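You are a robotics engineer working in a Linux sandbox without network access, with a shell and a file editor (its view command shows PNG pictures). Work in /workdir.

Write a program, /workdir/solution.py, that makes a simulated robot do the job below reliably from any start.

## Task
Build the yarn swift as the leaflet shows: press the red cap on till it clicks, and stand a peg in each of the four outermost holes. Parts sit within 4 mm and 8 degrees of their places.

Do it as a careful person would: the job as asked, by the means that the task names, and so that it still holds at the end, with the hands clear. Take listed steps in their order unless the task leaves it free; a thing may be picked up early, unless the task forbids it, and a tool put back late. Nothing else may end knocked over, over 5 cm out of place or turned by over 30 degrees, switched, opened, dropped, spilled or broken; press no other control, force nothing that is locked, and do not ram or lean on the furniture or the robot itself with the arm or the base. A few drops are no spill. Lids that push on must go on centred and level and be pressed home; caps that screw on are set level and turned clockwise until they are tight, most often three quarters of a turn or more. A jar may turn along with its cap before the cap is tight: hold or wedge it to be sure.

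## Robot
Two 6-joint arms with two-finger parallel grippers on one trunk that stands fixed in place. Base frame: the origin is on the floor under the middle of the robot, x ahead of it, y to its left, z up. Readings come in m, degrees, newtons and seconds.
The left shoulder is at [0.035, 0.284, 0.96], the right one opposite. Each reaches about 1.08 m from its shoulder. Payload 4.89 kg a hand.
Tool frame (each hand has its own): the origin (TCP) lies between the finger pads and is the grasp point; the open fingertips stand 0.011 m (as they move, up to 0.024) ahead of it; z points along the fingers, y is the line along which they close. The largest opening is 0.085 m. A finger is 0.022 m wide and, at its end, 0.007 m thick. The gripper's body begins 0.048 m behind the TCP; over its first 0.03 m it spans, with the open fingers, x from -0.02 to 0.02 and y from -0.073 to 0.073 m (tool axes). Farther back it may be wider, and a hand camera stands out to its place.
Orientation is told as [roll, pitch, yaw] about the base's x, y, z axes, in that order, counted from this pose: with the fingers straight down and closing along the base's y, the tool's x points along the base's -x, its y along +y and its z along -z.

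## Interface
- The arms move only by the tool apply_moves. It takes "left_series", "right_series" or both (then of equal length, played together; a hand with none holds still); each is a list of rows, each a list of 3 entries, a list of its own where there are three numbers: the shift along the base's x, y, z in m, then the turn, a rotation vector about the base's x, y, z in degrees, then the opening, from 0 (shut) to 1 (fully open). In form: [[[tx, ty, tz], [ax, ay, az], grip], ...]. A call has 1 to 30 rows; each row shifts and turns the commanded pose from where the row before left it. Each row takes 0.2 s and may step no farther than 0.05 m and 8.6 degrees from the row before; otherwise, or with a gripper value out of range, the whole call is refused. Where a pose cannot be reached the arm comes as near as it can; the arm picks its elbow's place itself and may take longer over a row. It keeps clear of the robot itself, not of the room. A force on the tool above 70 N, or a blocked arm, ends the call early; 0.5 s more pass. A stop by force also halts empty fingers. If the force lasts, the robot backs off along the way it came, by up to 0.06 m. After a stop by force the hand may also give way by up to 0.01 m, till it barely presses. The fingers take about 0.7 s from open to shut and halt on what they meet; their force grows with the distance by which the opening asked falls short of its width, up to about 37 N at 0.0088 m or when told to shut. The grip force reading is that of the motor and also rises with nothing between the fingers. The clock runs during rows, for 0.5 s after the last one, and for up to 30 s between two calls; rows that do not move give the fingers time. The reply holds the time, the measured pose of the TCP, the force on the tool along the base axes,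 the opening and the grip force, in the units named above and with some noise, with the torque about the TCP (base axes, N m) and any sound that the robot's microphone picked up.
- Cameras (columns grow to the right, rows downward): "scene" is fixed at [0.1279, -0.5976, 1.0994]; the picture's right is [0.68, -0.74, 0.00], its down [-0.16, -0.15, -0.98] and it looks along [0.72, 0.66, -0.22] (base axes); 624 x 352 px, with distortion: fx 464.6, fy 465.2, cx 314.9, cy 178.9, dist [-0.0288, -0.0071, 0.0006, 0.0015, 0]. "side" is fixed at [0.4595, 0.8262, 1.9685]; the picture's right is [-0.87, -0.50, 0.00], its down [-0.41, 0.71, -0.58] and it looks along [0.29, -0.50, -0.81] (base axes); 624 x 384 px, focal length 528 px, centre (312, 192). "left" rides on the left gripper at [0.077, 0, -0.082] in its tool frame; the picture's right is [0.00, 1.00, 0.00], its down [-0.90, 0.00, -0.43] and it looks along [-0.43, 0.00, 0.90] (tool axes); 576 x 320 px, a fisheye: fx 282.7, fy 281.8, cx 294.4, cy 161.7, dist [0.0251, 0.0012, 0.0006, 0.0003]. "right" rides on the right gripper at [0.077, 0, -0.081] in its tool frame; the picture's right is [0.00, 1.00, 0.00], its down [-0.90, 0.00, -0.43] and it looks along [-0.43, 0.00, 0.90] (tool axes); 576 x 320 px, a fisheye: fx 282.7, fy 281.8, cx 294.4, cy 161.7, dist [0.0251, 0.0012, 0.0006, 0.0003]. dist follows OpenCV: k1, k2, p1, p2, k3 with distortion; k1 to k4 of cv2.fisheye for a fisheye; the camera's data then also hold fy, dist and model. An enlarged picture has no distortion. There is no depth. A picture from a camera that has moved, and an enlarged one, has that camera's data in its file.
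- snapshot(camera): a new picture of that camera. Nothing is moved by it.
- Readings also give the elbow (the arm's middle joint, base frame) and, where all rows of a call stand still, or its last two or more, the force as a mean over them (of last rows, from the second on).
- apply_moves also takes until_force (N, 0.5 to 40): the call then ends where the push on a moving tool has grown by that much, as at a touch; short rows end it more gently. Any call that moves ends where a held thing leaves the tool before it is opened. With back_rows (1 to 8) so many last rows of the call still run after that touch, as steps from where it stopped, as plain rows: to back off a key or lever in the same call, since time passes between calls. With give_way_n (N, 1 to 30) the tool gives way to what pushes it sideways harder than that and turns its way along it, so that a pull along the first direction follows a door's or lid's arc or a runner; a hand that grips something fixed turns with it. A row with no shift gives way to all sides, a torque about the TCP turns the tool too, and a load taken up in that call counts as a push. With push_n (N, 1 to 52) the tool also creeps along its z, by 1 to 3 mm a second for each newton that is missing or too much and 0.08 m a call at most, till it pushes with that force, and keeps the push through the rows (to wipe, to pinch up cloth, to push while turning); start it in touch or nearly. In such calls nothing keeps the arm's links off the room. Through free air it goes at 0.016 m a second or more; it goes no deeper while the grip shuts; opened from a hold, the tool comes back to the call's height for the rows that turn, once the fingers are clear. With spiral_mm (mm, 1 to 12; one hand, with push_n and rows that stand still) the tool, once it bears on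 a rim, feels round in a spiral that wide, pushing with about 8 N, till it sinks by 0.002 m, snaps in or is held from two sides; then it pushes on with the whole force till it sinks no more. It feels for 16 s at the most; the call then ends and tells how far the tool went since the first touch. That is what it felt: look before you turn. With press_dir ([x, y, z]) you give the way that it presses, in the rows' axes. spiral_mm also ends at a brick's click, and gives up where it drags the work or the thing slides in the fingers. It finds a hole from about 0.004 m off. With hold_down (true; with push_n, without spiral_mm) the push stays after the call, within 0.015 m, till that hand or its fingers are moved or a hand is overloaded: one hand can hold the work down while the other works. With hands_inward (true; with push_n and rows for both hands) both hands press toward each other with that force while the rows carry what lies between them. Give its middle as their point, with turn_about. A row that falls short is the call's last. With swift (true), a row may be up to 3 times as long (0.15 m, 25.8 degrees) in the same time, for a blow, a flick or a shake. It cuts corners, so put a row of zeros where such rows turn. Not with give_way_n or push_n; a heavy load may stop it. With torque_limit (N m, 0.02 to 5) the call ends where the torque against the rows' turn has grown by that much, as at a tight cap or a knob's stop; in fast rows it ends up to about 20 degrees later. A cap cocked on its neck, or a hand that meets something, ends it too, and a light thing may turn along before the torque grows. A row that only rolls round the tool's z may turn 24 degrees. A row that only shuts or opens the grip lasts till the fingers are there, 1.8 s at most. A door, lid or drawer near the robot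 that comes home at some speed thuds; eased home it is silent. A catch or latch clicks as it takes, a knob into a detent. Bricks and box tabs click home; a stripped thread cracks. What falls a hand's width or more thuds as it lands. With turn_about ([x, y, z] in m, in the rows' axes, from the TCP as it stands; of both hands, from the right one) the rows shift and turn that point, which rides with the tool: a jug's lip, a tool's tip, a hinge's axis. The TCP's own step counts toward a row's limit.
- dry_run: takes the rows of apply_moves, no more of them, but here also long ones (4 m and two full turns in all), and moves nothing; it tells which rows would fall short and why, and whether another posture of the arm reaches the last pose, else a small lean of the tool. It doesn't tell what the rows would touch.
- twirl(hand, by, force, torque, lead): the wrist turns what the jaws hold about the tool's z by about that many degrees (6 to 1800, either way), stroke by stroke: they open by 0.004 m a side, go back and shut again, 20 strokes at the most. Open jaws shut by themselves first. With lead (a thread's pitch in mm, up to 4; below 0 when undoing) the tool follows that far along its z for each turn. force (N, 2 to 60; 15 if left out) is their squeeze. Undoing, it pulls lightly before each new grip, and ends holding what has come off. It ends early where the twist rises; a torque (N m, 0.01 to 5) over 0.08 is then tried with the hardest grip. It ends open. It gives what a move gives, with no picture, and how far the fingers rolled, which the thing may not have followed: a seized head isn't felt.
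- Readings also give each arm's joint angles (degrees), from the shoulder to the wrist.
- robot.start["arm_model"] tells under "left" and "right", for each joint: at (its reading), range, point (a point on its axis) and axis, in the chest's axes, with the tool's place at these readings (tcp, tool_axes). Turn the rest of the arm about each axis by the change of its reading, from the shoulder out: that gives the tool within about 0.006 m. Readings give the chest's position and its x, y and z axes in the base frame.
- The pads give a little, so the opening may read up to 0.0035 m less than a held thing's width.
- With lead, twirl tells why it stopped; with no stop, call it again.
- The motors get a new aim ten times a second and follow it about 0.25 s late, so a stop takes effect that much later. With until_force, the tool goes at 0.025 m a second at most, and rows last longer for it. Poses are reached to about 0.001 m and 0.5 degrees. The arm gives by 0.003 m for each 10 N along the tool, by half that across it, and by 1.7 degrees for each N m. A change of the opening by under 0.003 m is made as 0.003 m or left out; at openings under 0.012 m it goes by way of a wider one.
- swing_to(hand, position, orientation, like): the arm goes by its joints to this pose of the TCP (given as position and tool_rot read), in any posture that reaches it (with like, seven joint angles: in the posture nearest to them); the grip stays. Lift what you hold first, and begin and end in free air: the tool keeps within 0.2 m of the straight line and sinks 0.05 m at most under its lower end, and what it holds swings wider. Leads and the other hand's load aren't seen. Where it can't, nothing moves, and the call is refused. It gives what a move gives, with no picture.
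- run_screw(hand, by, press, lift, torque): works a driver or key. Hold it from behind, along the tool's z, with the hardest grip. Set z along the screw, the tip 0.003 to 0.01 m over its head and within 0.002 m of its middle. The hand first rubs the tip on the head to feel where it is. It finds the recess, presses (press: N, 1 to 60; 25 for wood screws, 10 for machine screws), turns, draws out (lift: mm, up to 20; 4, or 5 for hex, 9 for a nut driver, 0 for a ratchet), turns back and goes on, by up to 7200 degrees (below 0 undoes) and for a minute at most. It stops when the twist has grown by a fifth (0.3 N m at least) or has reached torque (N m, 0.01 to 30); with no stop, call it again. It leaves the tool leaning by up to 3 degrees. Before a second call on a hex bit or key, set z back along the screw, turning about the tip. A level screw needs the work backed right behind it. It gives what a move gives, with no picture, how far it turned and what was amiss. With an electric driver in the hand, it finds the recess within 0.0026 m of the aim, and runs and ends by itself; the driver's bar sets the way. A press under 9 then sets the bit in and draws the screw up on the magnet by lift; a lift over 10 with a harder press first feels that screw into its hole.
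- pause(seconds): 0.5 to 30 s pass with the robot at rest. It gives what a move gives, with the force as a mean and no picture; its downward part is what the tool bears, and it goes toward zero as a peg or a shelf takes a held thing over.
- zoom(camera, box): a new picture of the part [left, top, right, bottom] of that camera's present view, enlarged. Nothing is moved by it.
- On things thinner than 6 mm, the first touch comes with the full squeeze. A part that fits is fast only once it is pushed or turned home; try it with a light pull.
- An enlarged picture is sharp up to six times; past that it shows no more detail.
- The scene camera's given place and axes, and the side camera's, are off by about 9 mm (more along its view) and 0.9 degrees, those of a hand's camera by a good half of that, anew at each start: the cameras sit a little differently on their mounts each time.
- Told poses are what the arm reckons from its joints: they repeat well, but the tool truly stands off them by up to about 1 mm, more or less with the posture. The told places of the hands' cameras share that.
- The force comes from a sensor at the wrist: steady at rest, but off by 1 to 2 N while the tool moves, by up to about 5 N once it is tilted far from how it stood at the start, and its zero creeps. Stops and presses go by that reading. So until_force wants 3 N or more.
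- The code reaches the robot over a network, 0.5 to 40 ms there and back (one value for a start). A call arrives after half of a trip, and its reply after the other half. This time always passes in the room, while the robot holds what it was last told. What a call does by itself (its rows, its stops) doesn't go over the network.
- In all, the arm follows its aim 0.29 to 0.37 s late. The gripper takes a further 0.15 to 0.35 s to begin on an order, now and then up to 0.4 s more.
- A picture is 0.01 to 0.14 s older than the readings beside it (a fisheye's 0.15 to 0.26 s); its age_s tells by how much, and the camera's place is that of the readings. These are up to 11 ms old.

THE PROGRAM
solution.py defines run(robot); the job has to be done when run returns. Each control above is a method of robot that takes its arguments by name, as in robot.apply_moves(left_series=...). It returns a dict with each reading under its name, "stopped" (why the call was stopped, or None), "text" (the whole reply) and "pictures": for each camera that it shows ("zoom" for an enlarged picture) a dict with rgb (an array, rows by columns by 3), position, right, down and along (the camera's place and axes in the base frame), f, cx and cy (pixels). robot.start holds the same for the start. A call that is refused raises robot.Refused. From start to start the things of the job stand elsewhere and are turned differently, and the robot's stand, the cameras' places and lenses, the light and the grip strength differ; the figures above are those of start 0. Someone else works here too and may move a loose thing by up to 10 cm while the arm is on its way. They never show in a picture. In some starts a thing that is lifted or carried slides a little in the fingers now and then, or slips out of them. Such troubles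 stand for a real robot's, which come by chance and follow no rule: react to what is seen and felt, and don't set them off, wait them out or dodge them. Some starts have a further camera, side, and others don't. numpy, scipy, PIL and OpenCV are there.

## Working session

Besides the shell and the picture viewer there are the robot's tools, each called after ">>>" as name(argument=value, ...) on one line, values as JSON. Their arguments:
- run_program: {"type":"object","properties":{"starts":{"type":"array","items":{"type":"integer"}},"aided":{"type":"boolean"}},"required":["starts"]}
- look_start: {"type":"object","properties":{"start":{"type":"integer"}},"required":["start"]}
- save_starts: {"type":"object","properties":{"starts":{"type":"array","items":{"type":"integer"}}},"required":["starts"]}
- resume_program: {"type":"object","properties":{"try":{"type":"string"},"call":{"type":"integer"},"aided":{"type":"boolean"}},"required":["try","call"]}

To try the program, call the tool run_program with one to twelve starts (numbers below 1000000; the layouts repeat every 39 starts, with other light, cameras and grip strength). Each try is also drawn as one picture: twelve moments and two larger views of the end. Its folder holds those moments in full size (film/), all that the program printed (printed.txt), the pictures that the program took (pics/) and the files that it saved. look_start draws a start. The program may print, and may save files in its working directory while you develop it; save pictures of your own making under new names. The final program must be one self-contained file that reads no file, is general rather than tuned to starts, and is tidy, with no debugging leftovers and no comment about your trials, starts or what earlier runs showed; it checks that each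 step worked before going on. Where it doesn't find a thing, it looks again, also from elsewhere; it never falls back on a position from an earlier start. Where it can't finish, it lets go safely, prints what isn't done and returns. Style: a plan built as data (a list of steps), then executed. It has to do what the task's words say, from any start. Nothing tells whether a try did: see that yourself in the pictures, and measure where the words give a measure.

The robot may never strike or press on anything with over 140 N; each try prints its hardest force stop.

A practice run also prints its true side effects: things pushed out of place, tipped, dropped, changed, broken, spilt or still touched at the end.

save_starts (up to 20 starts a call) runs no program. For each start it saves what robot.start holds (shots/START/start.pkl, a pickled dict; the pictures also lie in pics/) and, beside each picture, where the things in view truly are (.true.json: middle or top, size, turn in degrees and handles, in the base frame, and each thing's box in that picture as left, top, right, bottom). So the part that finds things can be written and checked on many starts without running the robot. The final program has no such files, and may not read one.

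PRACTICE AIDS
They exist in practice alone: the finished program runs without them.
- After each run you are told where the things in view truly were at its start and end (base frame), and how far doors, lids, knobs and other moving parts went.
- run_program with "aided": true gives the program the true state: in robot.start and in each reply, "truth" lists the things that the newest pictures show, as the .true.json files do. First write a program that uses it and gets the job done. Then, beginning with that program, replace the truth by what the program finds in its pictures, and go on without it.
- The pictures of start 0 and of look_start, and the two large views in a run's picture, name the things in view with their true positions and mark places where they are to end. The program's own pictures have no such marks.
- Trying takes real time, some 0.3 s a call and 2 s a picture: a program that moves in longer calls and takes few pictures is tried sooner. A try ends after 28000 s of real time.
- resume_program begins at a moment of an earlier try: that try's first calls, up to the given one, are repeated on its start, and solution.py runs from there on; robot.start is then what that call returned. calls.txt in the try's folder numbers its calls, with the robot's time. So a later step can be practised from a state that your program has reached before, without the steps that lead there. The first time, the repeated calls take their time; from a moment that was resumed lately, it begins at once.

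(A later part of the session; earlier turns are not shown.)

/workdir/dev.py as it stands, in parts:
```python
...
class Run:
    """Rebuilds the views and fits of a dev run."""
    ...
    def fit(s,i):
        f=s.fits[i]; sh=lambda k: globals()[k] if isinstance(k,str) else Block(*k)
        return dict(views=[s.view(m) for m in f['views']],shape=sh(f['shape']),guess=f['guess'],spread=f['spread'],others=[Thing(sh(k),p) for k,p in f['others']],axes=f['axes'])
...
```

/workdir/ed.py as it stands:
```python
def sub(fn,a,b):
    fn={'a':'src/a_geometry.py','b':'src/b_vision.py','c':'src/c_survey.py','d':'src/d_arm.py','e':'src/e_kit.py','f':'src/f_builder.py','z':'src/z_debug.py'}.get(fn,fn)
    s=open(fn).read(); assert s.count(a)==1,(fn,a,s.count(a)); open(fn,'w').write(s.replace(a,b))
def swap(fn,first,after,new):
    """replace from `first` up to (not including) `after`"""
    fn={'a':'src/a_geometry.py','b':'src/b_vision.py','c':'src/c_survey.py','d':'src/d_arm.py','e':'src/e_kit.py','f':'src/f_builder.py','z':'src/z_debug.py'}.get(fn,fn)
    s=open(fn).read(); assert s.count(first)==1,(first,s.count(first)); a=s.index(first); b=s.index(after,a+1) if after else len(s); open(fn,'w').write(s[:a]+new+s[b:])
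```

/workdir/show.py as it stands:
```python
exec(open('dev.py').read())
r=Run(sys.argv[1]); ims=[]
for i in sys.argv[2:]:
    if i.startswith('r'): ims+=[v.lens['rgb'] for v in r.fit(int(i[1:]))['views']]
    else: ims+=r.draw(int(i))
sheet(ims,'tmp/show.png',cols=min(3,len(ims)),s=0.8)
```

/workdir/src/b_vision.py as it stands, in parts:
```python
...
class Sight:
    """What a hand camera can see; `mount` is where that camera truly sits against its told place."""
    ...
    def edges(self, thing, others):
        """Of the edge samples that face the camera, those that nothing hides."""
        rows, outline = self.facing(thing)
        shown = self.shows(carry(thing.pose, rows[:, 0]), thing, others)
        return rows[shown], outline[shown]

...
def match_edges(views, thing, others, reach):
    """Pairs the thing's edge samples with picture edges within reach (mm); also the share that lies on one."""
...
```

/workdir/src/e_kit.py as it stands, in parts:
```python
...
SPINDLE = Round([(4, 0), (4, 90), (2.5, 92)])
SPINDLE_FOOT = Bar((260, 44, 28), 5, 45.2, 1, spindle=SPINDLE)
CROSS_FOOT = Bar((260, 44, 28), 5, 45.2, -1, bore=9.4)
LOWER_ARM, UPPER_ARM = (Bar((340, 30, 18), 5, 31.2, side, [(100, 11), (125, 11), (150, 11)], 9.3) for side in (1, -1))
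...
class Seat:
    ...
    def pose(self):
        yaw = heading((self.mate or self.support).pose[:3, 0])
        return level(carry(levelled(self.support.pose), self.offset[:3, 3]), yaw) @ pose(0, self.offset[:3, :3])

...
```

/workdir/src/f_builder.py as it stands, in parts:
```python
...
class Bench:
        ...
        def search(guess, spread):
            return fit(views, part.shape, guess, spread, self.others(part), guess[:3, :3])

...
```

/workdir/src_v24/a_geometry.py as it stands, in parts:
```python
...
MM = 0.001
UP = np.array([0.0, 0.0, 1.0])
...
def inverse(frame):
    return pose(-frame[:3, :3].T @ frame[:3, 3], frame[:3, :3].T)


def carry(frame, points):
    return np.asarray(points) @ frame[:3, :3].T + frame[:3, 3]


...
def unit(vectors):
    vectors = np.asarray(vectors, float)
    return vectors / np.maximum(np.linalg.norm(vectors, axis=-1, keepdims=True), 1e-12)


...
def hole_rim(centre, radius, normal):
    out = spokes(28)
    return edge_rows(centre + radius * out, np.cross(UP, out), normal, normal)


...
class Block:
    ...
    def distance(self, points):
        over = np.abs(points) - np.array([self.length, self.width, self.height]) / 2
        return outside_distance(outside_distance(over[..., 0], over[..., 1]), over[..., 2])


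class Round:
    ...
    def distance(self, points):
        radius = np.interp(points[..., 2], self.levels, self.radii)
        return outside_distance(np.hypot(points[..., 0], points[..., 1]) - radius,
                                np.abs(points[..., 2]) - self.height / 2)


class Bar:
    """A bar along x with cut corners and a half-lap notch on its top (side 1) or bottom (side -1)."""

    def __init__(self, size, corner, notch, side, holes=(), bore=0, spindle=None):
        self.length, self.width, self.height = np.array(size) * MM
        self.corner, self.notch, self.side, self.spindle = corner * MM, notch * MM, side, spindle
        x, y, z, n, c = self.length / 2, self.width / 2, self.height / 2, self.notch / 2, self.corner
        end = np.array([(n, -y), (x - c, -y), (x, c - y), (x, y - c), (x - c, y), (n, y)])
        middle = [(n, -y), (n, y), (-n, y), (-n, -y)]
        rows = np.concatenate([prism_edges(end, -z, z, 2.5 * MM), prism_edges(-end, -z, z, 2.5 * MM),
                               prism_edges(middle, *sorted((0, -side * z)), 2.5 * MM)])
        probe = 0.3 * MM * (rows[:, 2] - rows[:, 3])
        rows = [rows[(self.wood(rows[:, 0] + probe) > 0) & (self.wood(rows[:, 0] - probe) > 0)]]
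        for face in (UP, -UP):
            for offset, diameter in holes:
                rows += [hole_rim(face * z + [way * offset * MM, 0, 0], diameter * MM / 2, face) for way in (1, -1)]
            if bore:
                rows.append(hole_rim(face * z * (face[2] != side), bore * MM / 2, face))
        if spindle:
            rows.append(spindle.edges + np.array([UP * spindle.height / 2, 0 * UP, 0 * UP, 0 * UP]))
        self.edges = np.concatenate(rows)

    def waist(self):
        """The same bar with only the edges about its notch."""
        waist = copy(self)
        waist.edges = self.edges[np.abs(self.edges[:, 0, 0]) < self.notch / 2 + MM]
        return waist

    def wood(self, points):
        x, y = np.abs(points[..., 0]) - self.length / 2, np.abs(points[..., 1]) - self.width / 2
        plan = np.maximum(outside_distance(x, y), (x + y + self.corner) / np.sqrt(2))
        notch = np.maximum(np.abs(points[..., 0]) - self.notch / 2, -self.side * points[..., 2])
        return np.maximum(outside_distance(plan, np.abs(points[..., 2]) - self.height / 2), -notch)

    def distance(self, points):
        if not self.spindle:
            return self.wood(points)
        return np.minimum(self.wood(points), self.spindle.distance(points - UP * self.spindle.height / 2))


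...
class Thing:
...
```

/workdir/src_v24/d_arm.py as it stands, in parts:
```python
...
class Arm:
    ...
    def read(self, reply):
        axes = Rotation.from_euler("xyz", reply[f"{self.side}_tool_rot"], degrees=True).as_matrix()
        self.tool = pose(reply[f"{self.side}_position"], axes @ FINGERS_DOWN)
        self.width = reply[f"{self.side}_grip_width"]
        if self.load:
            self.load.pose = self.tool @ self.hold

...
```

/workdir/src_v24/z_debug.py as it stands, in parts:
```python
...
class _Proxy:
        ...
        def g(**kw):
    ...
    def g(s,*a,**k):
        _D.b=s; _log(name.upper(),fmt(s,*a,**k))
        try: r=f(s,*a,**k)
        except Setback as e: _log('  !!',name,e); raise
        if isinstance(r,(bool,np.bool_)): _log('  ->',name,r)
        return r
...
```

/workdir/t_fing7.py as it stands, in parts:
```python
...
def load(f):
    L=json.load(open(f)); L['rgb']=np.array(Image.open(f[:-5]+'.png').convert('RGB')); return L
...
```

```bash
cd /workdir && grep -n "CROSS_FOOT\|!!\|TRANSFER\|RECOVER\|set_down\|SET_DOWN" runs/026_start78/debug.txt | awk '!/sup 0\.[0-4]/' | head -50 | cut -c1-215
```

```text
11:[ 203.7 #22]    fit3 CROSS_FOOT [20, 22] sup 0.52 [876.87 263.26 770.65] yaw 10.2 tilt 11.8 d [ 5.46  0.91 -2.46] [ 6.65 -0.06 -0.01] | cross foot err [-1.13  5.26 -0.35] yaw 10.0 tilt 90 0.7s
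15:[ 203.7 #22]    fit7 CROSS_FOOT [20, 22] sup 0.52 [877.   263.36 770.52] yaw 10.3 tilt 11.5 d [-24.86   0.11  -0.12] [0.28 0.06 0.04] | cross foot err [-1.    5.36 -0.48] yaw 10.0 tilt 90 0.7s
20:[ 217.5 #26]    fit11 CROSS_FOOT [24, 26] sup 0.62 [860.23 477.13 756.35] yaw 0.1 tilt 24.2 d [-3.93 -4.74 -8.  ] [-24.24   0.3   -1.88] | swift arm err [-39.77   0.13 -11.65] yaw 0.0 tilt 180 0.7s
21:[ 217.5 #26]    fit12 CROSS_FOOT [24, 26] sup 0.62 [860.24 477.   756.38] yaw 0.1 tilt 24.8 d [ 0.01 -0.13 -0.02] [-0.53 -0.01 -0.01] | swift arm err [-39.76   0.   -11.62] yaw 0.0 tilt 180 0.6s
22:[ 217.5 #26]    fit13 CROSS_FOOT [24, 26] sup 0.53 [793.04 476.84 756.32] yaw 0.1 tilt 24.8 d [ 7.79 -0.05  0.05] [-0.01 -0.02 -0.01] | swift arm err [-106.96   -0.16  -11.68] yaw 0.0 tilt 180 0.6s
23:[ 217.5 #26]    fit14 CROSS_FOOT [24, 26] sup 0.54 [809.4  476.89 756.3 ] yaw 0.1 tilt 24.8 d [-0.84 -0.02  0.01] [0. 0. 0.] | swift arm err [-90.6   -0.11 -11.7 ] yaw 0.0 tilt 180 0.6s
24:[ 217.5 #26]    fit15 CROSS_FOOT [24, 26] sup 0.61 [836.28 476.95 756.34] yaw 0.1 tilt 24.8 d [ 1.04 -0.01  0.01] [-0.01  0.02  0.01] | swift arm err [-63.72  -0.05 -11.66] yaw 0.0 tilt 180 0.6s
25:[ 217.5 #26]    fit16 CROSS_FOOT [24, 26] sup 0.61 [885.86 477.06 756.42] yaw 0.1 tilt 24.8 d [ 0.61  0.01 -0.01] [0.   0.05 0.05] | swift arm err [-14.14   0.06 -11.58] yaw 0.0 tilt 180 0.8s
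26:[ 217.5 #26]    fit17 CROSS_FOOT [24, 26] sup 0.59 [910.78 477.12 756.46] yaw 0.1 tilt 24.8 d [ 0.54  0.03 -0.01] [0.02 0.01 0.02] | swift arm err [ 10.78   0.12 -11.54] yaw 0.0 tilt 180 0.8s
27:[ 217.5 #26]    fit18 CROSS_FOOT [24, 26] sup 0.62 [926.62 477.17 756.38] yaw 0.1 tilt 24.8 d [-8.62  0.09 -0.1 ] [0.01 0.08 0.06] | swift arm err [ 26.62   0.17 -11.62] yaw 0.0 tilt 180 0.8s
232:[ 537.1 #147] TRANSFER lower arm left cost 4.5 pick [855.39 413.72 788.71] y0 l-0 seat [888.   295.   759.35] real 616
251:[ 581.3 #167] SET_DOWN [845.39 294.77 779.9 ] y-0 l-6
253:[ 582.7 #168]   -> set_down True
258:[ 586.9 #172] RECOVER False
291:[ 684.7 #226]    fit218 CROSS_FOOT [224, 226] sup 0.54 [878.17 252.07 771.66] yaw 7.1 tilt 89.7 d [-3.7  -0.69 -1.46] [-0.3   1.06  0.22] | cross foot err [-0.83  2.07  0.66] yaw 7.0 tilt 90 1.2s
292:[ 684.7 #226]    fit219 CROSS_FOOT [224, 226] sup 0.61 [878.52 252.53 771.57] yaw 7.0 tilt 89.8 d [-3.3   0.78  1.89] [ 0.24 -1.02 -0.19] | cross foot err [-0.48  2.53  0.57] yaw 7.0 tilt 90 1.0s
294:[ 684.7 #226]    fit221 CROSS_FOOT [224, 226] sup 0.58 [878.59 252.11 771.73] yaw 7.1 tilt 89.6 d [-3.28 -0.63 -1.46] [-0.42  1.11  0.15] | cross foot err [-0.41  2.11  0.73] yaw 7.0 tilt 90 1.3s
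295:[ 684.7 #226]    fit222 CROSS_FOOT [224, 226] sup 0.67 [878.47 252.1  771.71] yaw 7.0 tilt 90.0 d [-3.39  0.64  1.46] [-0.01 -0.98 -0.21] | cross foot err [-0.53  2.1   0.71] yaw 7.0 tilt 90 1.2s
297:[ 684.7 #226]    fit224 CROSS_FOOT [224, 226] sup 0.57 [878.65 252.   771.76] yaw 6.9 tilt 89.8 d [0.05 0.03 0.12] [ 0.17 -0.24  0.12] | cross foot err [-0.35  2.    0.76] yaw 7.0 tilt 90 1.1s
298:[ 684.7 #226]    fit225 CROSS_FOOT [224, 226] sup 0.56 [878.24 252.82 771.78] yaw 7.0 tilt 88.8 d [-0.15 -0.07  0.74] [ 1.26 -0.06  0.16] | cross foot err [-0.76  2.82  0.78] yaw 7.0 tilt 90 1.1s
301:[ 684.7 #226]    fit228 CROSS_FOOT [224, 226] sup 0.61 [878.27 252.28 771.59] yaw 7.2 tilt 90.0 d [24.72 -0.02 -0.22] [-0.23 -0.15  0.08] | cross foot err [-0.73  2.28  0.59] yaw 7.0 tilt 90 1.3s
302:[ 684.7 #226]    fit229 CROSS_FOOT [224, 226] sup 0.61 [878.7  252.67 771.53] yaw 7.1 tilt 89.5 d [-24.81   0.05   0.12] [ 0.21 -0.08  0.04] | cross foot err [-0.3   2.67  0.53] yaw 7.0 tilt 90 1.3s
305:[ 684.7 #226] TRANSFER cross foot left cost 5.2 pick [833.55 246.65 809.87] y7 l0 seat [738.    20.   776.07] real 816
309:[ 710.6 #229]    fit232 CROSS_FOOT [229] sup 0.61 [878.41 252.5  771.05] yaw 7.1 tilt 89.9 d [0.16 0.54 0.2 ] [ 0.11  0.03 -0.04] | cross foot err [-0.59  2.5   0.05] yaw 7.0 tilt 90 0.3s
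310:[ 716.6 #233]    fit233 CROSS_FOOT [231, 233] sup 0.57 [878.08 252.77 771.72] yaw 7.1 tilt 89.6 d [-0.13 -0.13  0.51] [0.41 0.05 0.16] | cross foot err [-0.92  2.77  0.72] yaw 7.0 tilt 90 1.1s
311:[ 716.6 #233]    fit234 CROSS_FOOT [231, 233] sup 0.60 [878.14 252.85 771.15] yaw 7.2 tilt 89.1 d [-0.06  0.44  0.58] [ 0.85  0.01 -0.19] | cross foot err [-0.86  2.85  0.15] yaw 7.0 tilt 90 1.1s
312:[ 716.6 #233]    fit235 CROSS_FOOT [231, 233] sup 0.60 [878.15 252.85 771.14] yaw 7.2 tilt 89.1 d [0.   0.01 0.01] [ 0.04  0.   -0.02] | cross foot err [-0.85  2.85  0.14] yaw 7.0 tilt 90 1.1s
316:[ 716.6 #233]    fit239 CROSS_FOOT [231, 233] sup 0.60 [878.43 252.83 771.1 ] yaw 7.2 tilt 89.4 d [-24.64   0.61   0.02] [ 0.19 -0.07 -0.33] | cross foot err [-0.57  2.83  0.1 ] yaw 7.0 tilt 90 1.1s
319:[ 716.6 #233]   !! confirm the cross foot is not where it was
320:[ 716.6 #233]   !! pick the cross foot is not where it was
321:[ 716.6 #233]   !! transfer the cross foot is not where it was
322:[ 716.6 #233] RECOVER False
357:[ 820.0 #287]    fit266 CROSS_FOOT [285, 287] sup 0.53 [878.89 251.94 771.75] yaw 6.7 tilt 89.7 d [-5.98 -0.6  -1.58] [-0.33  0.66  0.27] | cross foot err [-0.11  1.94  0.75] yaw 7.0 tilt 90 1.0s
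358:[ 820.0 #287]    fit267 CROSS_FOOT [285, 287] sup 0.56 [878.57 252.76 771.89] yaw 7.0 tilt 89.6 d [-6.21  0.46  2.42] [ 0.41 -0.96 -0.04] | cross foot err [-0.43  2.76  0.89] yaw 7.0 tilt 90 1.2s
360:[ 820.0 #287]    fit269 CROSS_FOOT [285, 287] sup 0.57 [878.72 252.58 771.72] yaw 7.1 tilt 90.1 d [-6.08 -0.63 -2.22] [0.06 1.07 0.15] | cross foot err [-0.28  2.58  0.72] yaw 7.0 tilt 90 1.2s
361:[ 820.0 #287]    fit270 CROSS_FOOT [285, 287] sup 0.66 [878.62 252.73 771.62] yaw 7.1 tilt 89.7 d [-6.16  0.73  2.39] [ 0.31 -1.09 -0.16] | cross foot err [-0.38  2.73  0.62] yaw 7.0 tilt 90 1.0s
363:[ 820.0 #287]    fit272 CROSS_FOOT [285, 287] sup 0.54 [878.24 252.24 771.71] yaw 7.2 tilt 89.4 d [-0.52 -0.02  0.27] [-0.67  0.09  0.05] | cross foot err [-0.76  2.24  0.71] yaw 7.0 tilt 90 0.9s
364:[ 820.0 #287]    fit273 CROSS_FOOT [285, 287] sup 0.57 [878.58 253.07 771.74] yaw 7.1 tilt 88.8 d [ 0.   -0.12  0.34] [0.92 0.02 0.12] | cross foot err [-0.42  3.07  0.74] yaw 7.0 tilt 90 0.8s
367:[ 820.0 #287]    fit276 CROSS_FOOT [285, 287] sup 0.56 [878.36 252.8  771.8 ] yaw 7.1 tilt 89.5 d [24.79  0.09  0.07] [ 0.13 -0.11 -0.01] | cross foot err [-0.64  2.8   0.8 ] yaw 7.0 tilt 90 0.8s
368:[ 820.0 #287]    fit277 CROSS_FOOT [285, 287] sup 0.62 [878.86 252.27 771.66] yaw 6.8 tilt 89.9 d [-24.77   0.23  -0.52] [-0.31  0.15 -0.18] | cross foot err [-0.14  2.27  0.66] yaw 7.0 tilt 90 0.8s
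371:[ 820.0 #287] TRANSFER cross foot left cost 5.2 pick [834.04 246.85 809.85] y7 l0 seat [738.    20.   776.07] real 991
375:[ 842.5 #290]    fit280 CROSS_FOOT [290] sup 0.59 [882.96 252.58 766.29] yaw 7.2 tilt 89.7 d [ 4.08  5.38 -0.19] [ 0.15 -0.38 -1.01] | cross foot err [ 3.96  2.58 -4.71] yaw 7.0 tilt 90 0.2s
376:[ 848.3 #294]    fit281 CROSS_FOOT [292, 294] sup 0.57 [878.15 252.98 771.47] yaw 7.0 tilt 89.6 d [-0.62  0.19  0.79] [ 0.32 -0.23  0.21] | cross foot err [-0.85  2.98  0.47] yaw 7.0 tilt 90 0.7s
377:[ 848.3 #294]    fit282 CROSS_FOOT [292, 294] sup 0.57 [878.17 253.12 771.42] yaw 7.1 tilt 89.1 d [-0.59  0.23  0.93] [ 0.79 -0.26  0.24] | cross foot err [-0.83  3.12  0.42] yaw 7.0 tilt 90 0.7s
378:[ 848.3 #294]    fit283 CROSS_FOOT [292, 294] sup 0.59 [878.21 253.08 770.97] yaw 7.1 tilt 89.2 d [ 0.04  0.46 -0.05] [-0.11 -0.05 -0.29] | cross foot err [-0.79  3.08 -0.03] yaw 7.0 tilt 90 0.9s
381:[ 848.3 #294]    fit286 CROSS_FOOT [292, 294] sup 0.62 [877.98 252.73 770.87] yaw 7.1 tilt 89.9 d [24.8   0.59 -0.24] [-0.32 -0.07 -0.18] | cross foot err [-1.02  2.73 -0.13] yaw 7.0 tilt 90 0.8s
382:[ 848.3 #294]    fit287 CROSS_FOOT [292, 294] sup 0.57 [878.35 253.1  771.4 ] yaw 7.1 tilt 89.4 d [-24.78   0.07   0.09] [ 0.21 -0.05  0.05] | cross foot err [-0.65  3.1   0.4 ] yaw 7.0 tilt 90 1.0s
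388:[ 871.0 #300]    fit290 CROSS_FOOT [300] sup 0.58 [738.46  18.37 822.07] yaw -90.0 tilt 48.2 d [-1.13  1.25 -0.07] [0.16 0.11 0.13] | cross foot err [ 2.46 -0.63  2.07] yaw -90.0 tilt 49 0.2s
389:[ 871.0 #300]    fit291 CROSS_FOOT [300] sup 0.87 [743.     9.49 815.63] yaw -89.9 tilt 47.9 d [-10.01   0.31   7.76] [-0.09  0.36  0.13] | cross foot err [ 7.   -9.51 -4.37] yaw -90.0 tilt 49 0.2s
390:[ 872.7 #302]    fit292 CROSS_FOOT [302] sup 0.87 [738.06  19.78 820.95] yaw -89.8 tilt 48.0 d [ 0.05 -0.04  0.37] [-0.02  0.1   0.01] | cross foot err [ 7.06 -9.22 -5.05] yaw -90.0 tilt 49 0.2s
```

View /workdir/runs/026_start78/film.png

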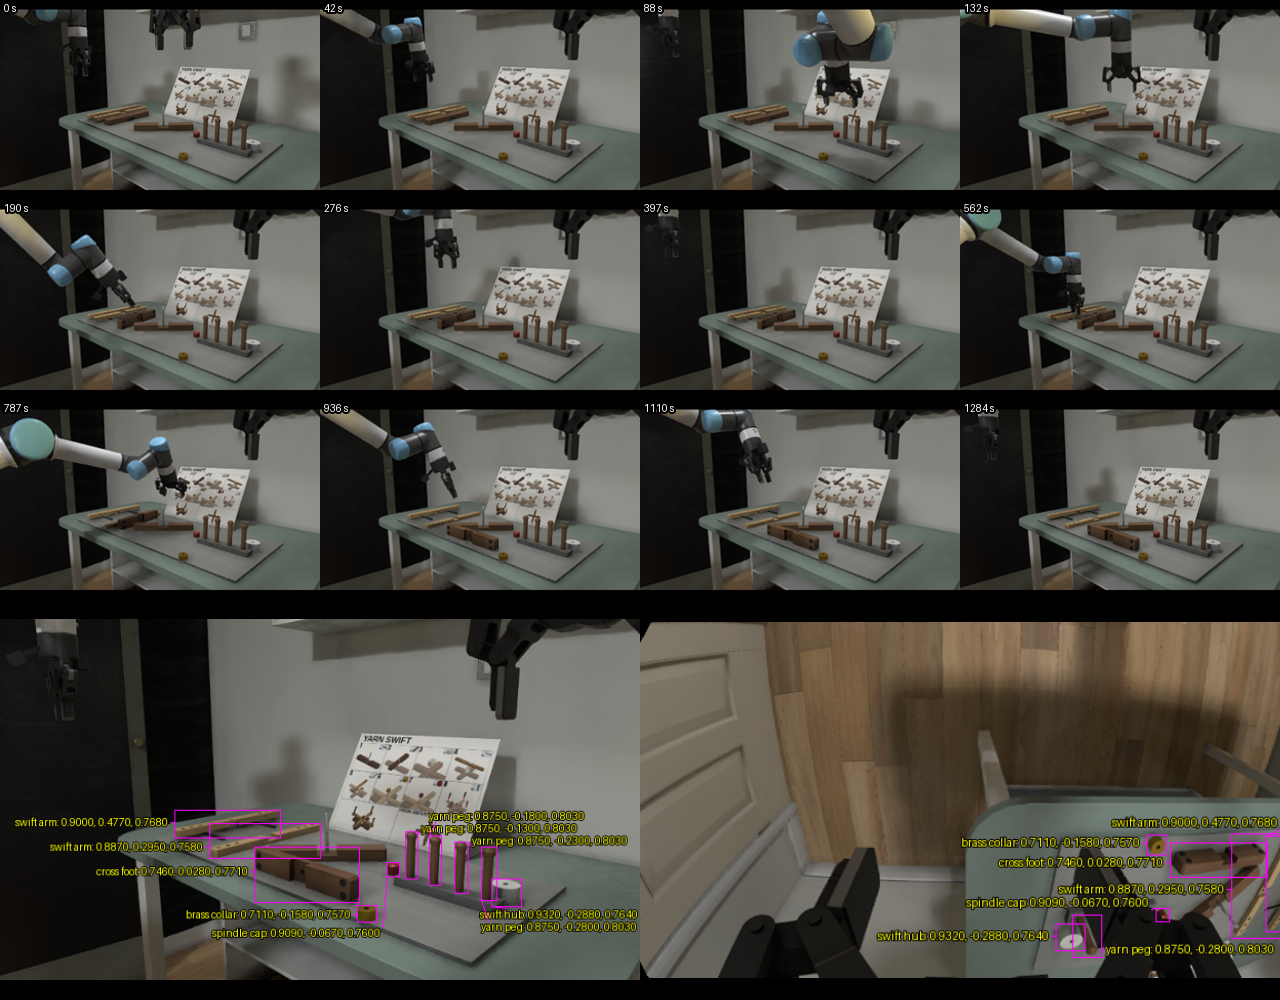

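```bash
cd /workdir && python3 show.py 026_start78 222 11 291 292 && cat src/c_survey.py; sed -n 386,402p runs/026_start78/debug.txt | cut -c1-215
```

```text
# ---------------------------------------------------------------- finding things on the table

CELL = 3 * MM
MAP_X, MAP_Y = np.arange(0.45, 1.2, CELL), np.arange(-0.7, 0.7, CELL)
TINT_OF_LOG_RGB = np.array([[1, -1, 0], [0, 1, -1], [1 / 9, 1 / 9, 1 / 9]], np.float32).T
TINTS = {"dark wood": (0.25, 0.18, -0.07), "light wood": (0.17, 0.26, 0.03), "brass": (0.2, 0.65, -0.04),
         "red": (0.6, 0.0, -0.08), "white": (0.0, 0.0, 0.13)}


def map_points(height):
    return np.stack(np.meshgrid(MAP_X, MAP_Y, [height], indexing="ij"), -1)[:, :, 0]


def contrast_kernel(outline, gap, band, solid=True):
    """Averages a map inside the outline (or along its inner edge) and subtracts the band around it."""
    half = int((np.abs(outline).max() + gap + band) / CELL) + 2
    inside = np.zeros((2 * half + 1,) * 2, np.uint8)
    cv2.fillConvexPoly(inside, cv2.convexHull(np.round(outline[:, 1::-1] / CELL + half).astype(np.int32)), 1)
    away = (ndimage.distance_transform_edt(1 - inside) - ndimage.distance_transform_edt(inside)) * CELL
    core, ring = (away < 0) & (solid | (away >= -band)), (away > gap) & (away <= gap + band)
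    return (core / core.sum() - ring / ring.sum()).astype(np.float32)


class Survey:
    """Overview pictures merged into colour maps of the table as seen from above."""

    def __init__(self, views, height):
        self.views, self.height, self.background = views, height, 0
        self.pictures = [self.tinted(view) for view in views]
        coarse = cv2.resize(self.merged(height), None, fx=1 / 6, fy=1 / 6, interpolation=cv2.INTER_AREA)
        self.background = cv2.resize(ndimage.median_filter(coarse, (13, 15, 1)), (len(MAP_Y), len(MAP_X)))

    def tinted(self, view):
        """The picture's tints against its commonest one, with a fourth channel that is zero on the fingers."""
        free = np.ones(view.rgb.shape[:2], np.float32)
        for centre, radius in zip(view.fingers, view.finger_radii):
            size = 1.3 * radius / MM * view.pixels_per_mm(centre) + 2
            cv2.circle(free, view.pixels(centre).astype(int).tolist(), int(size), 0, -1)
        picture = np.dstack([np.log(view.rgb + 4) @ TINT_OF_LOG_RGB, free])
        middle = sample(picture, view.pixels(map_points(self.height)[75:185:3, 100:370:3]))
        picture[..., :3] -= np.median(middle[middle[..., 3] > 0.99], 0)[:3]
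        return picture

    def merged(self, height, known=()):
        """The cells' tints against their surroundings, from the pictures in which no known thing covers them."""
        points, total, weights = map_points(height), 0, 1e-6
        for view, picture in zip(self.views, self.pictures):
            picture = picture.copy()
            for thing in known:
                hull = cv2.convexHull(view.pixels(thing.outline()).astype(np.int32))
                cv2.polylines(cv2.fillConvexPoly(picture, hull, 0), [hull], True, 0, 3)
            seen = sample(picture, view.pixels(points))
            weight = (seen[..., 3:] > 0.99) * unit(view.eye - points)[..., 2:] ** 4
            total, weights = total + weight * (seen[..., :3] - self.background), weights + weight
        return (total / weights).astype(np.float32)

    def likeness(self, colour, heights, known):
        """From 0 to 1, how much each cell has this colour at all of these heights over the board."""
        tints = np.mean([self.merged(self.height + height, known) for height in heights], 0)
        wanted = np.array(TINTS[colour], np.float32)
        strength = np.clip(tints @ wanted / (wanted @ wanted), 0, 1)
        return (strength * np.clip((unit(tints) @ unit(wanted) - 0.6) / 0.3, 0, 1)).astype(np.float32)

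    def board(self, shape):
        """The board's pose: it is less green than the table round it."""
        redness = np.clip(self.merged(self.height)[..., 0], -0.08, 0.05)
        best = (-np.inf, None)
        for yaw in np.arange(-30, 31, 1.5):
            kernel = contrast_kernel(shape.edges[:, 0] @ turn(UP * yaw).T, 0, 15 * MM, solid=False)
            scores = cv2.filter2D(redness, -1, kernel, borderType=cv2.BORDER_CONSTANT)
            row, column = np.unravel_index(scores.argmax(), scores.shape)
            if scores.max() > best[0]:
                best = (scores.max(), level((MAP_X[row], MAP_Y[column], self.height - shape.height / 2), yaw))
        return best[1]

    def spots(self, thing, stance, allowed, known):
        """Scores and places on the board of what looks like the thing in this stance, among the allowed cells."""
        outline = thing.shape.edges[:, 0] @ stance.T
        rise = -outline[:, 2].min()
        heights = np.arange(0.5, 2, 0.4) * rise if rise > 30 * MM else [rise + 9 * MM]
        likeness = self.likeness(thing.colour, heights, known)
        length, width = np.ptp(outline[:, :2], axis=0)
        yaws = np.arange(-90, 90, 4) if length > 1.5 * width else [0]
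        outline *= 0.85 if length < 0.06 else 1
        kernels = (contrast_kernel(outline @ turn(UP * yaw).T, 10 * MM, 12 * MM) for yaw in yaws)
        scores = np.stack([cv2.filter2D(likeness, -1, kernel) for kernel in kernels])
        best = scores.max(0) * allowed
        peaks = np.argwhere((best == ndimage.maximum_filter(best, 15)) & (best > 0.12))
        headings = np.take(yaws, scores.argmax(0))
        return [(best[row, column], level((MAP_X[row], MAP_Y[column], self.height), headings[row, column]))
                for row, column in peaks]
[ 863.8 #297]    move left 1 {} [833.2 247.9 809.1] F [-0.7, -0.1, 0.3] T [-0.03, 0.01, -0.01] w 0.0259 []
[ 865.4 #298] PLACE 
[ 871.0 #300]    fit290 CROSS_FOOT [300] sup 0.58 [738.46  18.37 822.07] yaw -90.0 tilt 48.2 d [-1.13  1.25 -0.07] [0.16 0.11 0.13] | cross foot err [ 2.46 -0.63  2.07] yaw -90.0 tilt 49 0.2s
[ 871.0 #300]    fit291 CROSS_FOOT [300] sup 0.87 [743.     9.49 815.63] yaw -89.9 tilt 47.9 d [-10.01   0.31   7.76] [-0.09  0.36  0.13] | cross foot err [ 7.   -9.51 -4.37] yaw -90.0 tilt 49 0.2s
[ 872.7 #302]    fit292 CROSS_FOOT [302] sup 0.87 [738.06  19.78 820.95] yaw -89.8 tilt 48.0 d [ 0.05 -0.04  0.37] [-0.02  0.1   0.01] | cross foot err [ 7.06 -9.22 -5.05] yaw -90.0 tilt 49 0.2s
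[ 872.7 #302]    fit293 CROSS_FOOT [302] sup 0.87 [738.15  19.71 820.86] yaw -89.8 tilt 48.0 d [-0.02 -0.03  0.5 ] [-0.05  0.16  0.01] | cross foot err [ 7.15 -9.29 -5.14] yaw -90.0 tilt 49 0.1s
[ 876.5 #303]    move left 14 {'until_force': 5} [706.8  75.5 814.4] F [0.9, 1.3, -2.2] T [-0.01, 0.09, -0.1] w 0.0259 []
[ 876.5 #303] SET_DOWN [706.94  75.33 810.08] y-90 l42
[ 877.9 #304]    move left 4 {'until_force': 5} [706.6  75.3 809. ] F [0.3, 0.8, -2.0] T [0.04, 0.08, -0.06] w 0.0259 []
[ 877.9 #304]   -> set_down True
[ 879.1 #305]    move left 1 {} [706.6  75.3 809.1] F [0.2, 1.5, -0.1] T [-0.13, 0.04, -0.13] w 0.0344 []
[ 881.7 #307] CHECK_SEAT [738.    20.   776.07] yaw 90.0 tilt 48.0
[ 881.7 #307] CONFIRM cross foot
[ 881.7 #308]    fit294 CROSS_FOOT [308] sup 0.21 [737.25  28.48 775.04] yaw -90.5 tilt 48.1 d [-8.65 -0.17  0.  ] [-0.05 -0.02 -0.34] | cross foot err [-5.75 -1.52  4.04] yaw -90.0 tilt 90 0.2s
[ 889.6 #312]    fit295 CROSS_FOOT [310, 312] sup 0.45 [738.85  31.1  767.18] yaw -89.7 tilt 47.4 d [-11.27   6.74  -4.07] [ 0.66 -0.48  0.43] | cross foot err [-4.15  1.1  -3.82] yaw -90.0 tilt 90 0.9s
[ 889.6 #312]    fit296 CROSS_FOOT [310, 312] sup 0.39 [739.43  31.38 765.83] yaw 90.4 tilt 48.4 d [11.38 -8.56 -5.79] [0.36 0.23 0.33] | cross foot err [-3.57  1.38 -5.17] yaw -90.0 tilt 90 0.9s
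[ 889.6 #312]    fit297 CROSS_FOOT [310, 312] sup 0.52 [747.46  31.16 769.78] yaw -89.5 tilt 75.8 d [-11.37  10.55   4.08] [-27.74  -0.71   0.39] | cross foot err [ 4.46  1.16 -1.22] yaw -90.0 tilt 90 0.9s
```

View /workdir/tmp/show.png

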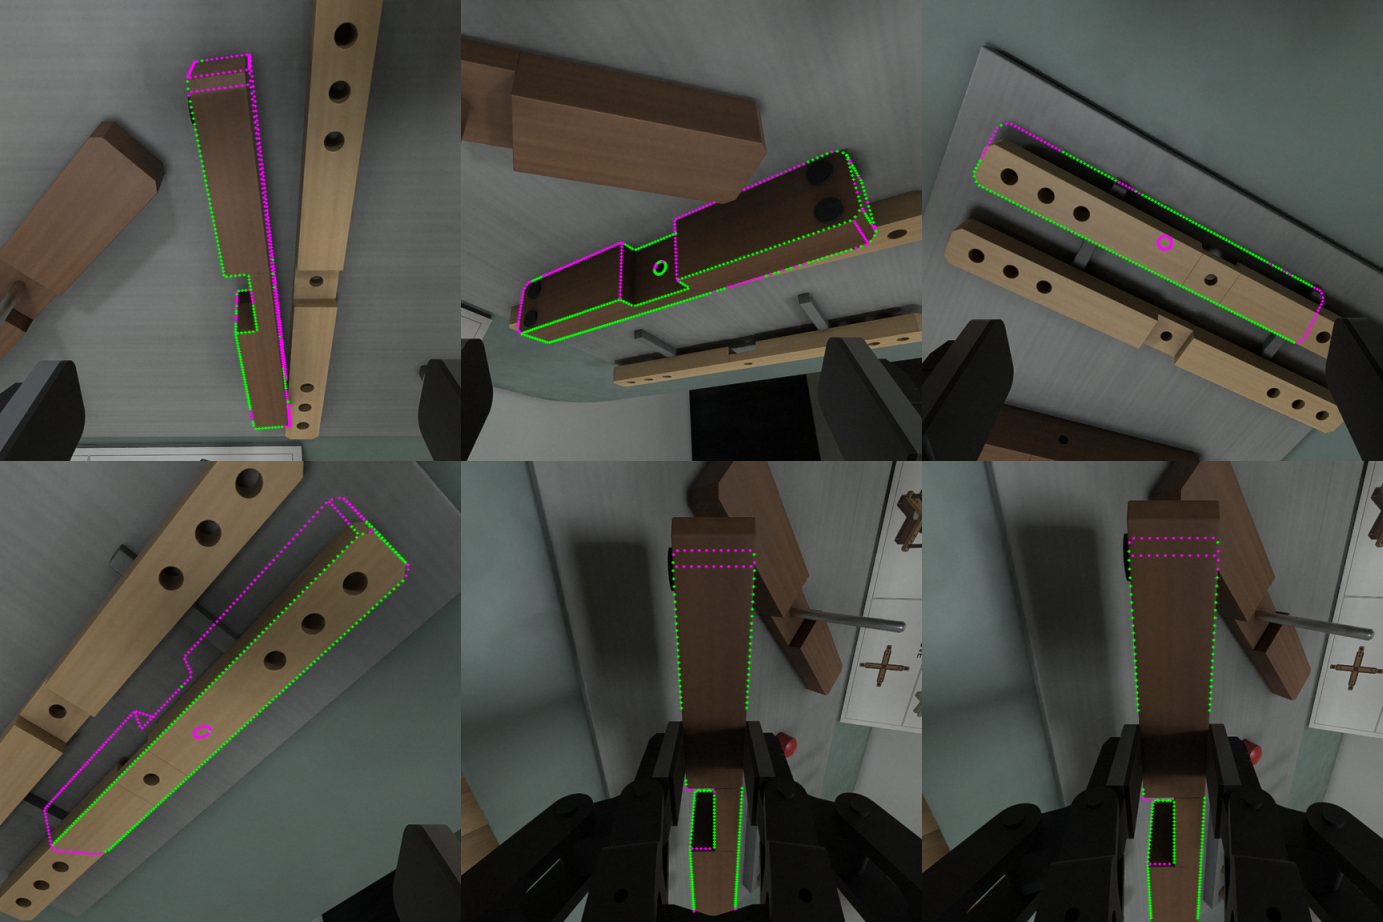

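```bash
cd /workdir && cat > /tmp/p7.py <<'EOF'
from ed import *
sub('a','''    """A bar along x with cut corners and a half-lap notch on its top (side 1) or bottom (side -1)."""

    def __init__(self, size, corner, notch, side, holes=(), bore=0, spindle=None):
        self.length, self.width, self.height = np.array(size) * MM
        self.corner, self.notch, self.side, self.spindle = corner * MM, notch * MM, side, spindle
        x, y, z, n, c = self.length / 2, self.width / 2, self.height / 2, self.notch / 2, self.corner
''','''    """A bar along x with cut corners and a half-lap notch on its top (side 1) or bottom (side -1).

    Its height includes the rubber pads that it may stand on.
    """

    def __init__(self, size, corner, notch, side, holes=(), bore=0, pads=0, spindle=None):
        self.length, self.width, self.height = np.array(size) * MM
        self.corner, self.notch, self.side, self.spindle = corner * MM, notch * MM, side, spindle
        self.thickness, self.middle = self.height - pads * MM, UP * pads * MM / 2
        x, y, z, n, c = self.length / 2, self.width / 2, self.thickness / 2, self.notch / 2, self.corner
''')
sub('a','''        if spindle:
            rows.append(spindle.edges + np.array([UP * spindle.height / 2, 0 * UP, 0 * UP, 0 * UP]))
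        self.edges = np.concatenate(rows)
''','''        for end, flank in product((1, -1), (1, -1)) if pads else ():
            rows.append(hole_rim(np.array([end * (x - 14 * MM), flank * y / 2, -z - pads * MM]), 7 * MM, -UP)[::7])
        self.edges = np.concatenate(rows)
        self.edges[:, 0] += self.middle
        if spindle:
            self.edges = np.r_[self.edges, spindle.edges + np.array([UP * spindle.height / 2, 0 * UP, 0 * UP, 0 * UP])]
''')
sub('a','''np.abs(points[..., 2]) - self.height / 2), -notch)''','''np.abs(points[..., 2]) - self.thickness / 2), -notch)''')
sub('a','''        if not self.spindle:
            return self.wood(points)
        return np.minimum(self.wood(points), self.spindle.distance(points - UP * self.spindle.height / 2))
''','''        wood = self.wood(points - self.middle)
        return np.minimum(wood, self.spindle.distance(points - UP * self.spindle.height / 2)) if self.spindle else wood
''')
EOF
PYTHONPATH=. python3 /tmp/p7.py; cat > t_pad.py <<'EOF'
exec(open('dev.py').read())
part=int(sys.argv[1]); rng=np.random.default_rng(0); jobs=[]; want=['CROSS_FOOT','SPINDLE_FOOT'][part]
for f in sorted(glob.glob('runs/02[01]*/debug.txt')):
    for l in open(f):
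        m=re.search(r'fit(\d+) (\w+) \[\d+, \d+\] sup ([\d.]+)',l)
        if m and m.group(2)==want and int(m.group(1))<(4 if part==0 else 40) and float(m.group(3))>.62: jobs.append((f[5:-10],int(m.group(1))))
jobs=[jobs[i] for i in rng.permutation(len(jobs))[:16]]+([('026_start78',222),('026_start78',270)] if part==0 else [])
_f=Sight.facing
def old(s,thing):
    rows,o=_f(s,thing); sight=carry(inverse(thing.pose),s.eye)-rows[:,0]; a,b=(np.sum(rows[:,c]*unit(sight),1) for c in (2,3)); fold=np.sum(rows[:,2]*rows[:,3],1)
    return rows,(a*b<0)|((fold>.9999)&(a>.15))
P=(0,1,1.5,2,2.5,3); S=[Bar((260,44,28),5,45.2,-1,bore=9.4,pads=p) if part==0 else Bar((260,44,28),5,45.2,1,pads=p,spindle=SPINDLE) for p in P]
T=[]
Sight.facing=old
for run,i in jobs:
    R=Run(run); a=R.fit(i); g=R.fits[i]['pose']
    r=[fit(a['views'],s,g,(2,2,2,.4,.4,.6),a['others'],g[:3,:3]) for s in S]
    T.append([x.support for x in r]+[x.pose[2,3]*1e3-763 for x in r])
T=np.array(T); print(want,P); print(T[np.argsort(T[:,0])[:7]]); print('mean',T[:16].mean(0),'sd',T[:16].std(0))
EOF
(python3 t_pad.py 0 > tmp/a.txt & python3 t_pad.py 1 > tmp/b.txt; wait) 2>&1 | tail; cat tmp/a.txt tmp/b.txt
```

```text
CROSS_FOOT (0, 1, 1.5, 2, 2.5, 3)
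[[ 0.54  0.73  0.75  0.8   0.81  0.74  8.75  8.81  8.97  8.97  8.94  8.92]
 [ 0.56  0.7   0.72  0.84  0.83  0.75  8.68  8.83  8.96  8.96  8.93  8.91]
 [ 0.73  0.83  0.84  0.89  0.87  0.84 -0.04 -0.05 -0.09 -0.16 -0.24 -0.3 ]
 [ 0.73  0.82  0.84  0.88  0.87  0.84  0.13  0.12  0.08  0.   -0.07 -0.13]
 [ 0.73  0.88  0.94  0.95  0.96  0.96  1.45  1.37  1.31  1.25  1.19  1.13]
 [ 0.76  0.82  0.84  0.85  0.75  0.75  2.49  2.36  2.29  2.22  2.16  2.2 ]
 [ 0.76  0.79  0.84  0.85  0.86  0.87 -2.09 -2.04 -2.06 -2.09 -2.12 -2.15]]
mean [0.82 0.87 0.89 0.87 0.85 0.85 0.42 0.32 0.26 0.19 0.16 0.17] sd [0.06 0.04 0.04 0.06 0.06 0.06 1.31 1.26 1.24 1.24 1.25 1.28]
SPINDLE_FOOT (0, 1, 1.5, 2, 2.5, 3)
[[ 0.79  0.76  0.72  0.71  0.68  0.66 -1.44 -1.53 -1.56 -1.59 -1.61 -1.59]
 [ 0.81  0.8   0.73  0.71  0.7   0.7   0.49  0.35  0.27  0.32  0.47  0.46]
 [ 0.82  0.72  0.68  0.67  0.67  0.68 -1.06 -1.18 -1.18 -0.96 -0.97 -0.99]
 [ 0.84  0.84  0.82  0.79  0.74  0.71  1.18  1.07  1.03  0.97  0.92  0.9 ]
 [ 0.85  0.85  0.84  0.82  0.82  0.81  0.98  0.87  0.83  0.79  0.75  0.75]
 [ 0.85  0.84  0.71  0.67  0.68  0.71 -1.37 -1.53 -1.58 -1.51 -1.3  -1.34]
 [ 0.85  0.86  0.84  0.82  0.83  0.82  0.76  0.64  0.59  0.56  0.51  0.52]]
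mean [0.86 0.85 0.8  0.77 0.77 0.77 0.58 0.47 0.43 0.44 0.44 0.45] sd [0.03 0.05 0.07 0.07 0.06 0.06 1.07 1.08 1.07 1.02 0.99 1.  ]
```

```bash
cd /workdir && python3 - <<'EOF'
s=open('t_pad.py').read()
a=s.index('P=(0,1'); b=s.index('T=[]')
s=s[:a]+'''P=[(0,0),(0,-.4),(2,-.5),(2,0),(2,.4),(2,1)]
def mk(p,nz):
    b=Bar((260,44,28),5,45.2,-1,bore=9.4,pads=p) if part==0 else Bar((260,44,28),5,45.2,1,pads=p,spindle=SPINDLE)
    k=(np.abs(b.edges[:,0,2]-b.middle[2])<1e-6)&(np.abs(b.edges[:,1,2])<.1)&(np.hypot(*b.edges[:,0,:2].T)>.0045); b.edges[k,0,2]=nz*MM; return b
S=[mk(*p) for p in P]
'''+s[b:]
open('t_pad.py','w').write(s)
EOF
(python3 t_pad.py 0 > tmp/a.txt & python3 t_pad.py 1 > tmp/b.txt; wait) 2>&1 | tail; cut -c1-44 tmp/a.txt tmp/b.txt
```

```text
CROSS_FOOT [(0, 0), (0, -0.4), (2, -0.5), (2
[[ 0.54  0.59  0.73  0.74  0.77  0.8   8.75 
 [ 0.56  0.59  0.77  0.77  0.79  0.84  8.68 
 [ 0.73  0.73  0.86  0.86  0.86  0.89 -0.04 
 [ 0.73  0.73  0.85  0.86  0.86  0.88  0.13 
 [ 0.73  0.72  0.92  0.93  0.95  0.95  1.45 
 [ 0.76  0.75  0.83  0.83  0.83  0.85  2.49 
 [ 0.76  0.76  0.83  0.83  0.85  0.85 -2.09 
mean [0.82 0.82 0.84 0.84 0.85 0.87 0.42 0.4
SPINDLE_FOOT [(0, 0), (0, -0.4), (2, -0.5), 
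[[ 0.79  0.77  0.69  0.7   0.69  0.71 -1.44 
 [ 0.81  0.81  0.71  0.71  0.71  0.71  0.49 
 [ 0.82  0.82  0.68  0.68  0.68  0.67 -1.06 
 [ 0.84  0.82  0.78  0.78  0.79  0.79  1.18 
 [ 0.85  0.83  0.81  0.81  0.82  0.82  0.98 
 [ 0.85  0.85  0.67  0.67  0.67  0.67 -1.37 
 [ 0.85  0.84  0.81  0.81  0.82  0.82  0.76 
mean [0.86 0.85 0.77 0.77 0.77 0.77 0.58 0.5
```

```bash
cd /workdir && python3 - <<'EOF'
from ed import *
sub('e','45.2, -1, bore=9.4)','45.2, -1, bore=9.4, pads=2)')
EOF
cat > t_pad2.py <<'EOF'
exec(open('dev.py').read())
part=int(sys.argv[1]); rng=np.random.default_rng(1); jobs=[]
for f in sorted(glob.glob('runs/0[12]*/debug.txt')):
    if int(f[5:8])<17 or '019_start94' in f: continue
    for l in open(f):
        m=re.search(r'fit(\d+) CROSS_FOOT \[([\d, ]+)\] sup ([\d.]+)',l)
        if m and float(m.group(3))>.64 and f[5:8] not in('023','024','026'): jobs.append((f[5:-10],int(m.group(1)),len(m.group(2).split(','))))
jobs=[j for j in jobs if j[2]==2 or rng.random()<.2]+[('026_start78',11,2)]*2
_f=Sight.facing
def old(s,thing):
    rows,o=_f(s,thing); sight=carry(inverse(thing.pose),s.eye)-rows[:,0]; a,b=(np.sum(rows[:,c]*unit(sight),1) for c in (2,3)); fold=np.sum(rows[:,2]*rows[:,3],1)
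    return rows,(a*b<0)|((fold>.9999)&(a>.15))
T=[]; W=[]; R=None
for run,i,n in jobs[part::2]:
    if not R or R.d!='runs/'+run: R=Run(run)
    a=R.fit(i); g=R.fits[i]['pose']; row=[n]
    for F in (old,_f):
        Sight.facing=F; r=fit(a['views'],CROSS_FOOT,g,(2,2,1,.4,.4,.6),a['others'],g[:3,:3]); row.append(r.support)
        row+=[match_edges(a['views'],Thing(s.waist(),r.pose),a['others'],.4)[1] for s in (CROSS_FOOT,SPINDLE_FOOT)]
    T.append(row)
pickle.dump(T,open(f'tmp/pad{part}.pkl','wb'))
EOF
(python3 t_pad2.py 0 & python3 t_pad2.py 1; wait) 2>&1 | tail; python3 - <<'EOF'
import pickle,numpy as np
np.set_printoptions(precision=2,suppress=True,linewidth=150)
A,B=(np.array(pickle.load(open(f'/workdir/tmp/pad{p}.pkl','rb'))) for p in (0,1)); print('false',A[-1]); T=np.r_[A[:-1],B[:-1]]
for n in (1,2):
    t=T[T[:,0]==n]; print(n,len(t)); 
    for name,c in (('old',1),('new',4)): print(name,np.percentile(t[:,c],[0,2,10,50]),'own',np.percentile(t[:,c+1],[0,2,10,50]),'own-twin',np.percentile(t[:,c+1]-t[:,c+2],[0,2,10,50]))
EOF
```

```text
false [2.   0.54 0.43 0.09 0.62 0.47 0.09]
1 45
old [0.82 0.85 0.87 0.93] own [0.   0.24 0.45 0.91] own-twin [0.   0.1  0.23 0.63]
new [0.81 0.85 0.86 0.93] own [0.   0.24 0.45 0.91] own-twin [0.   0.08 0.23 0.63]
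2 79
old [0.74 0.76 0.8  0.88] own [0.52 0.67 0.73 0.87] own-twin [0.43 0.57 0.62 0.77]
new [0.82 0.84 0.89 0.93] own [0.52 0.65 0.77 0.9 ] own-twin [0.44 0.55 0.64 0.79]
```

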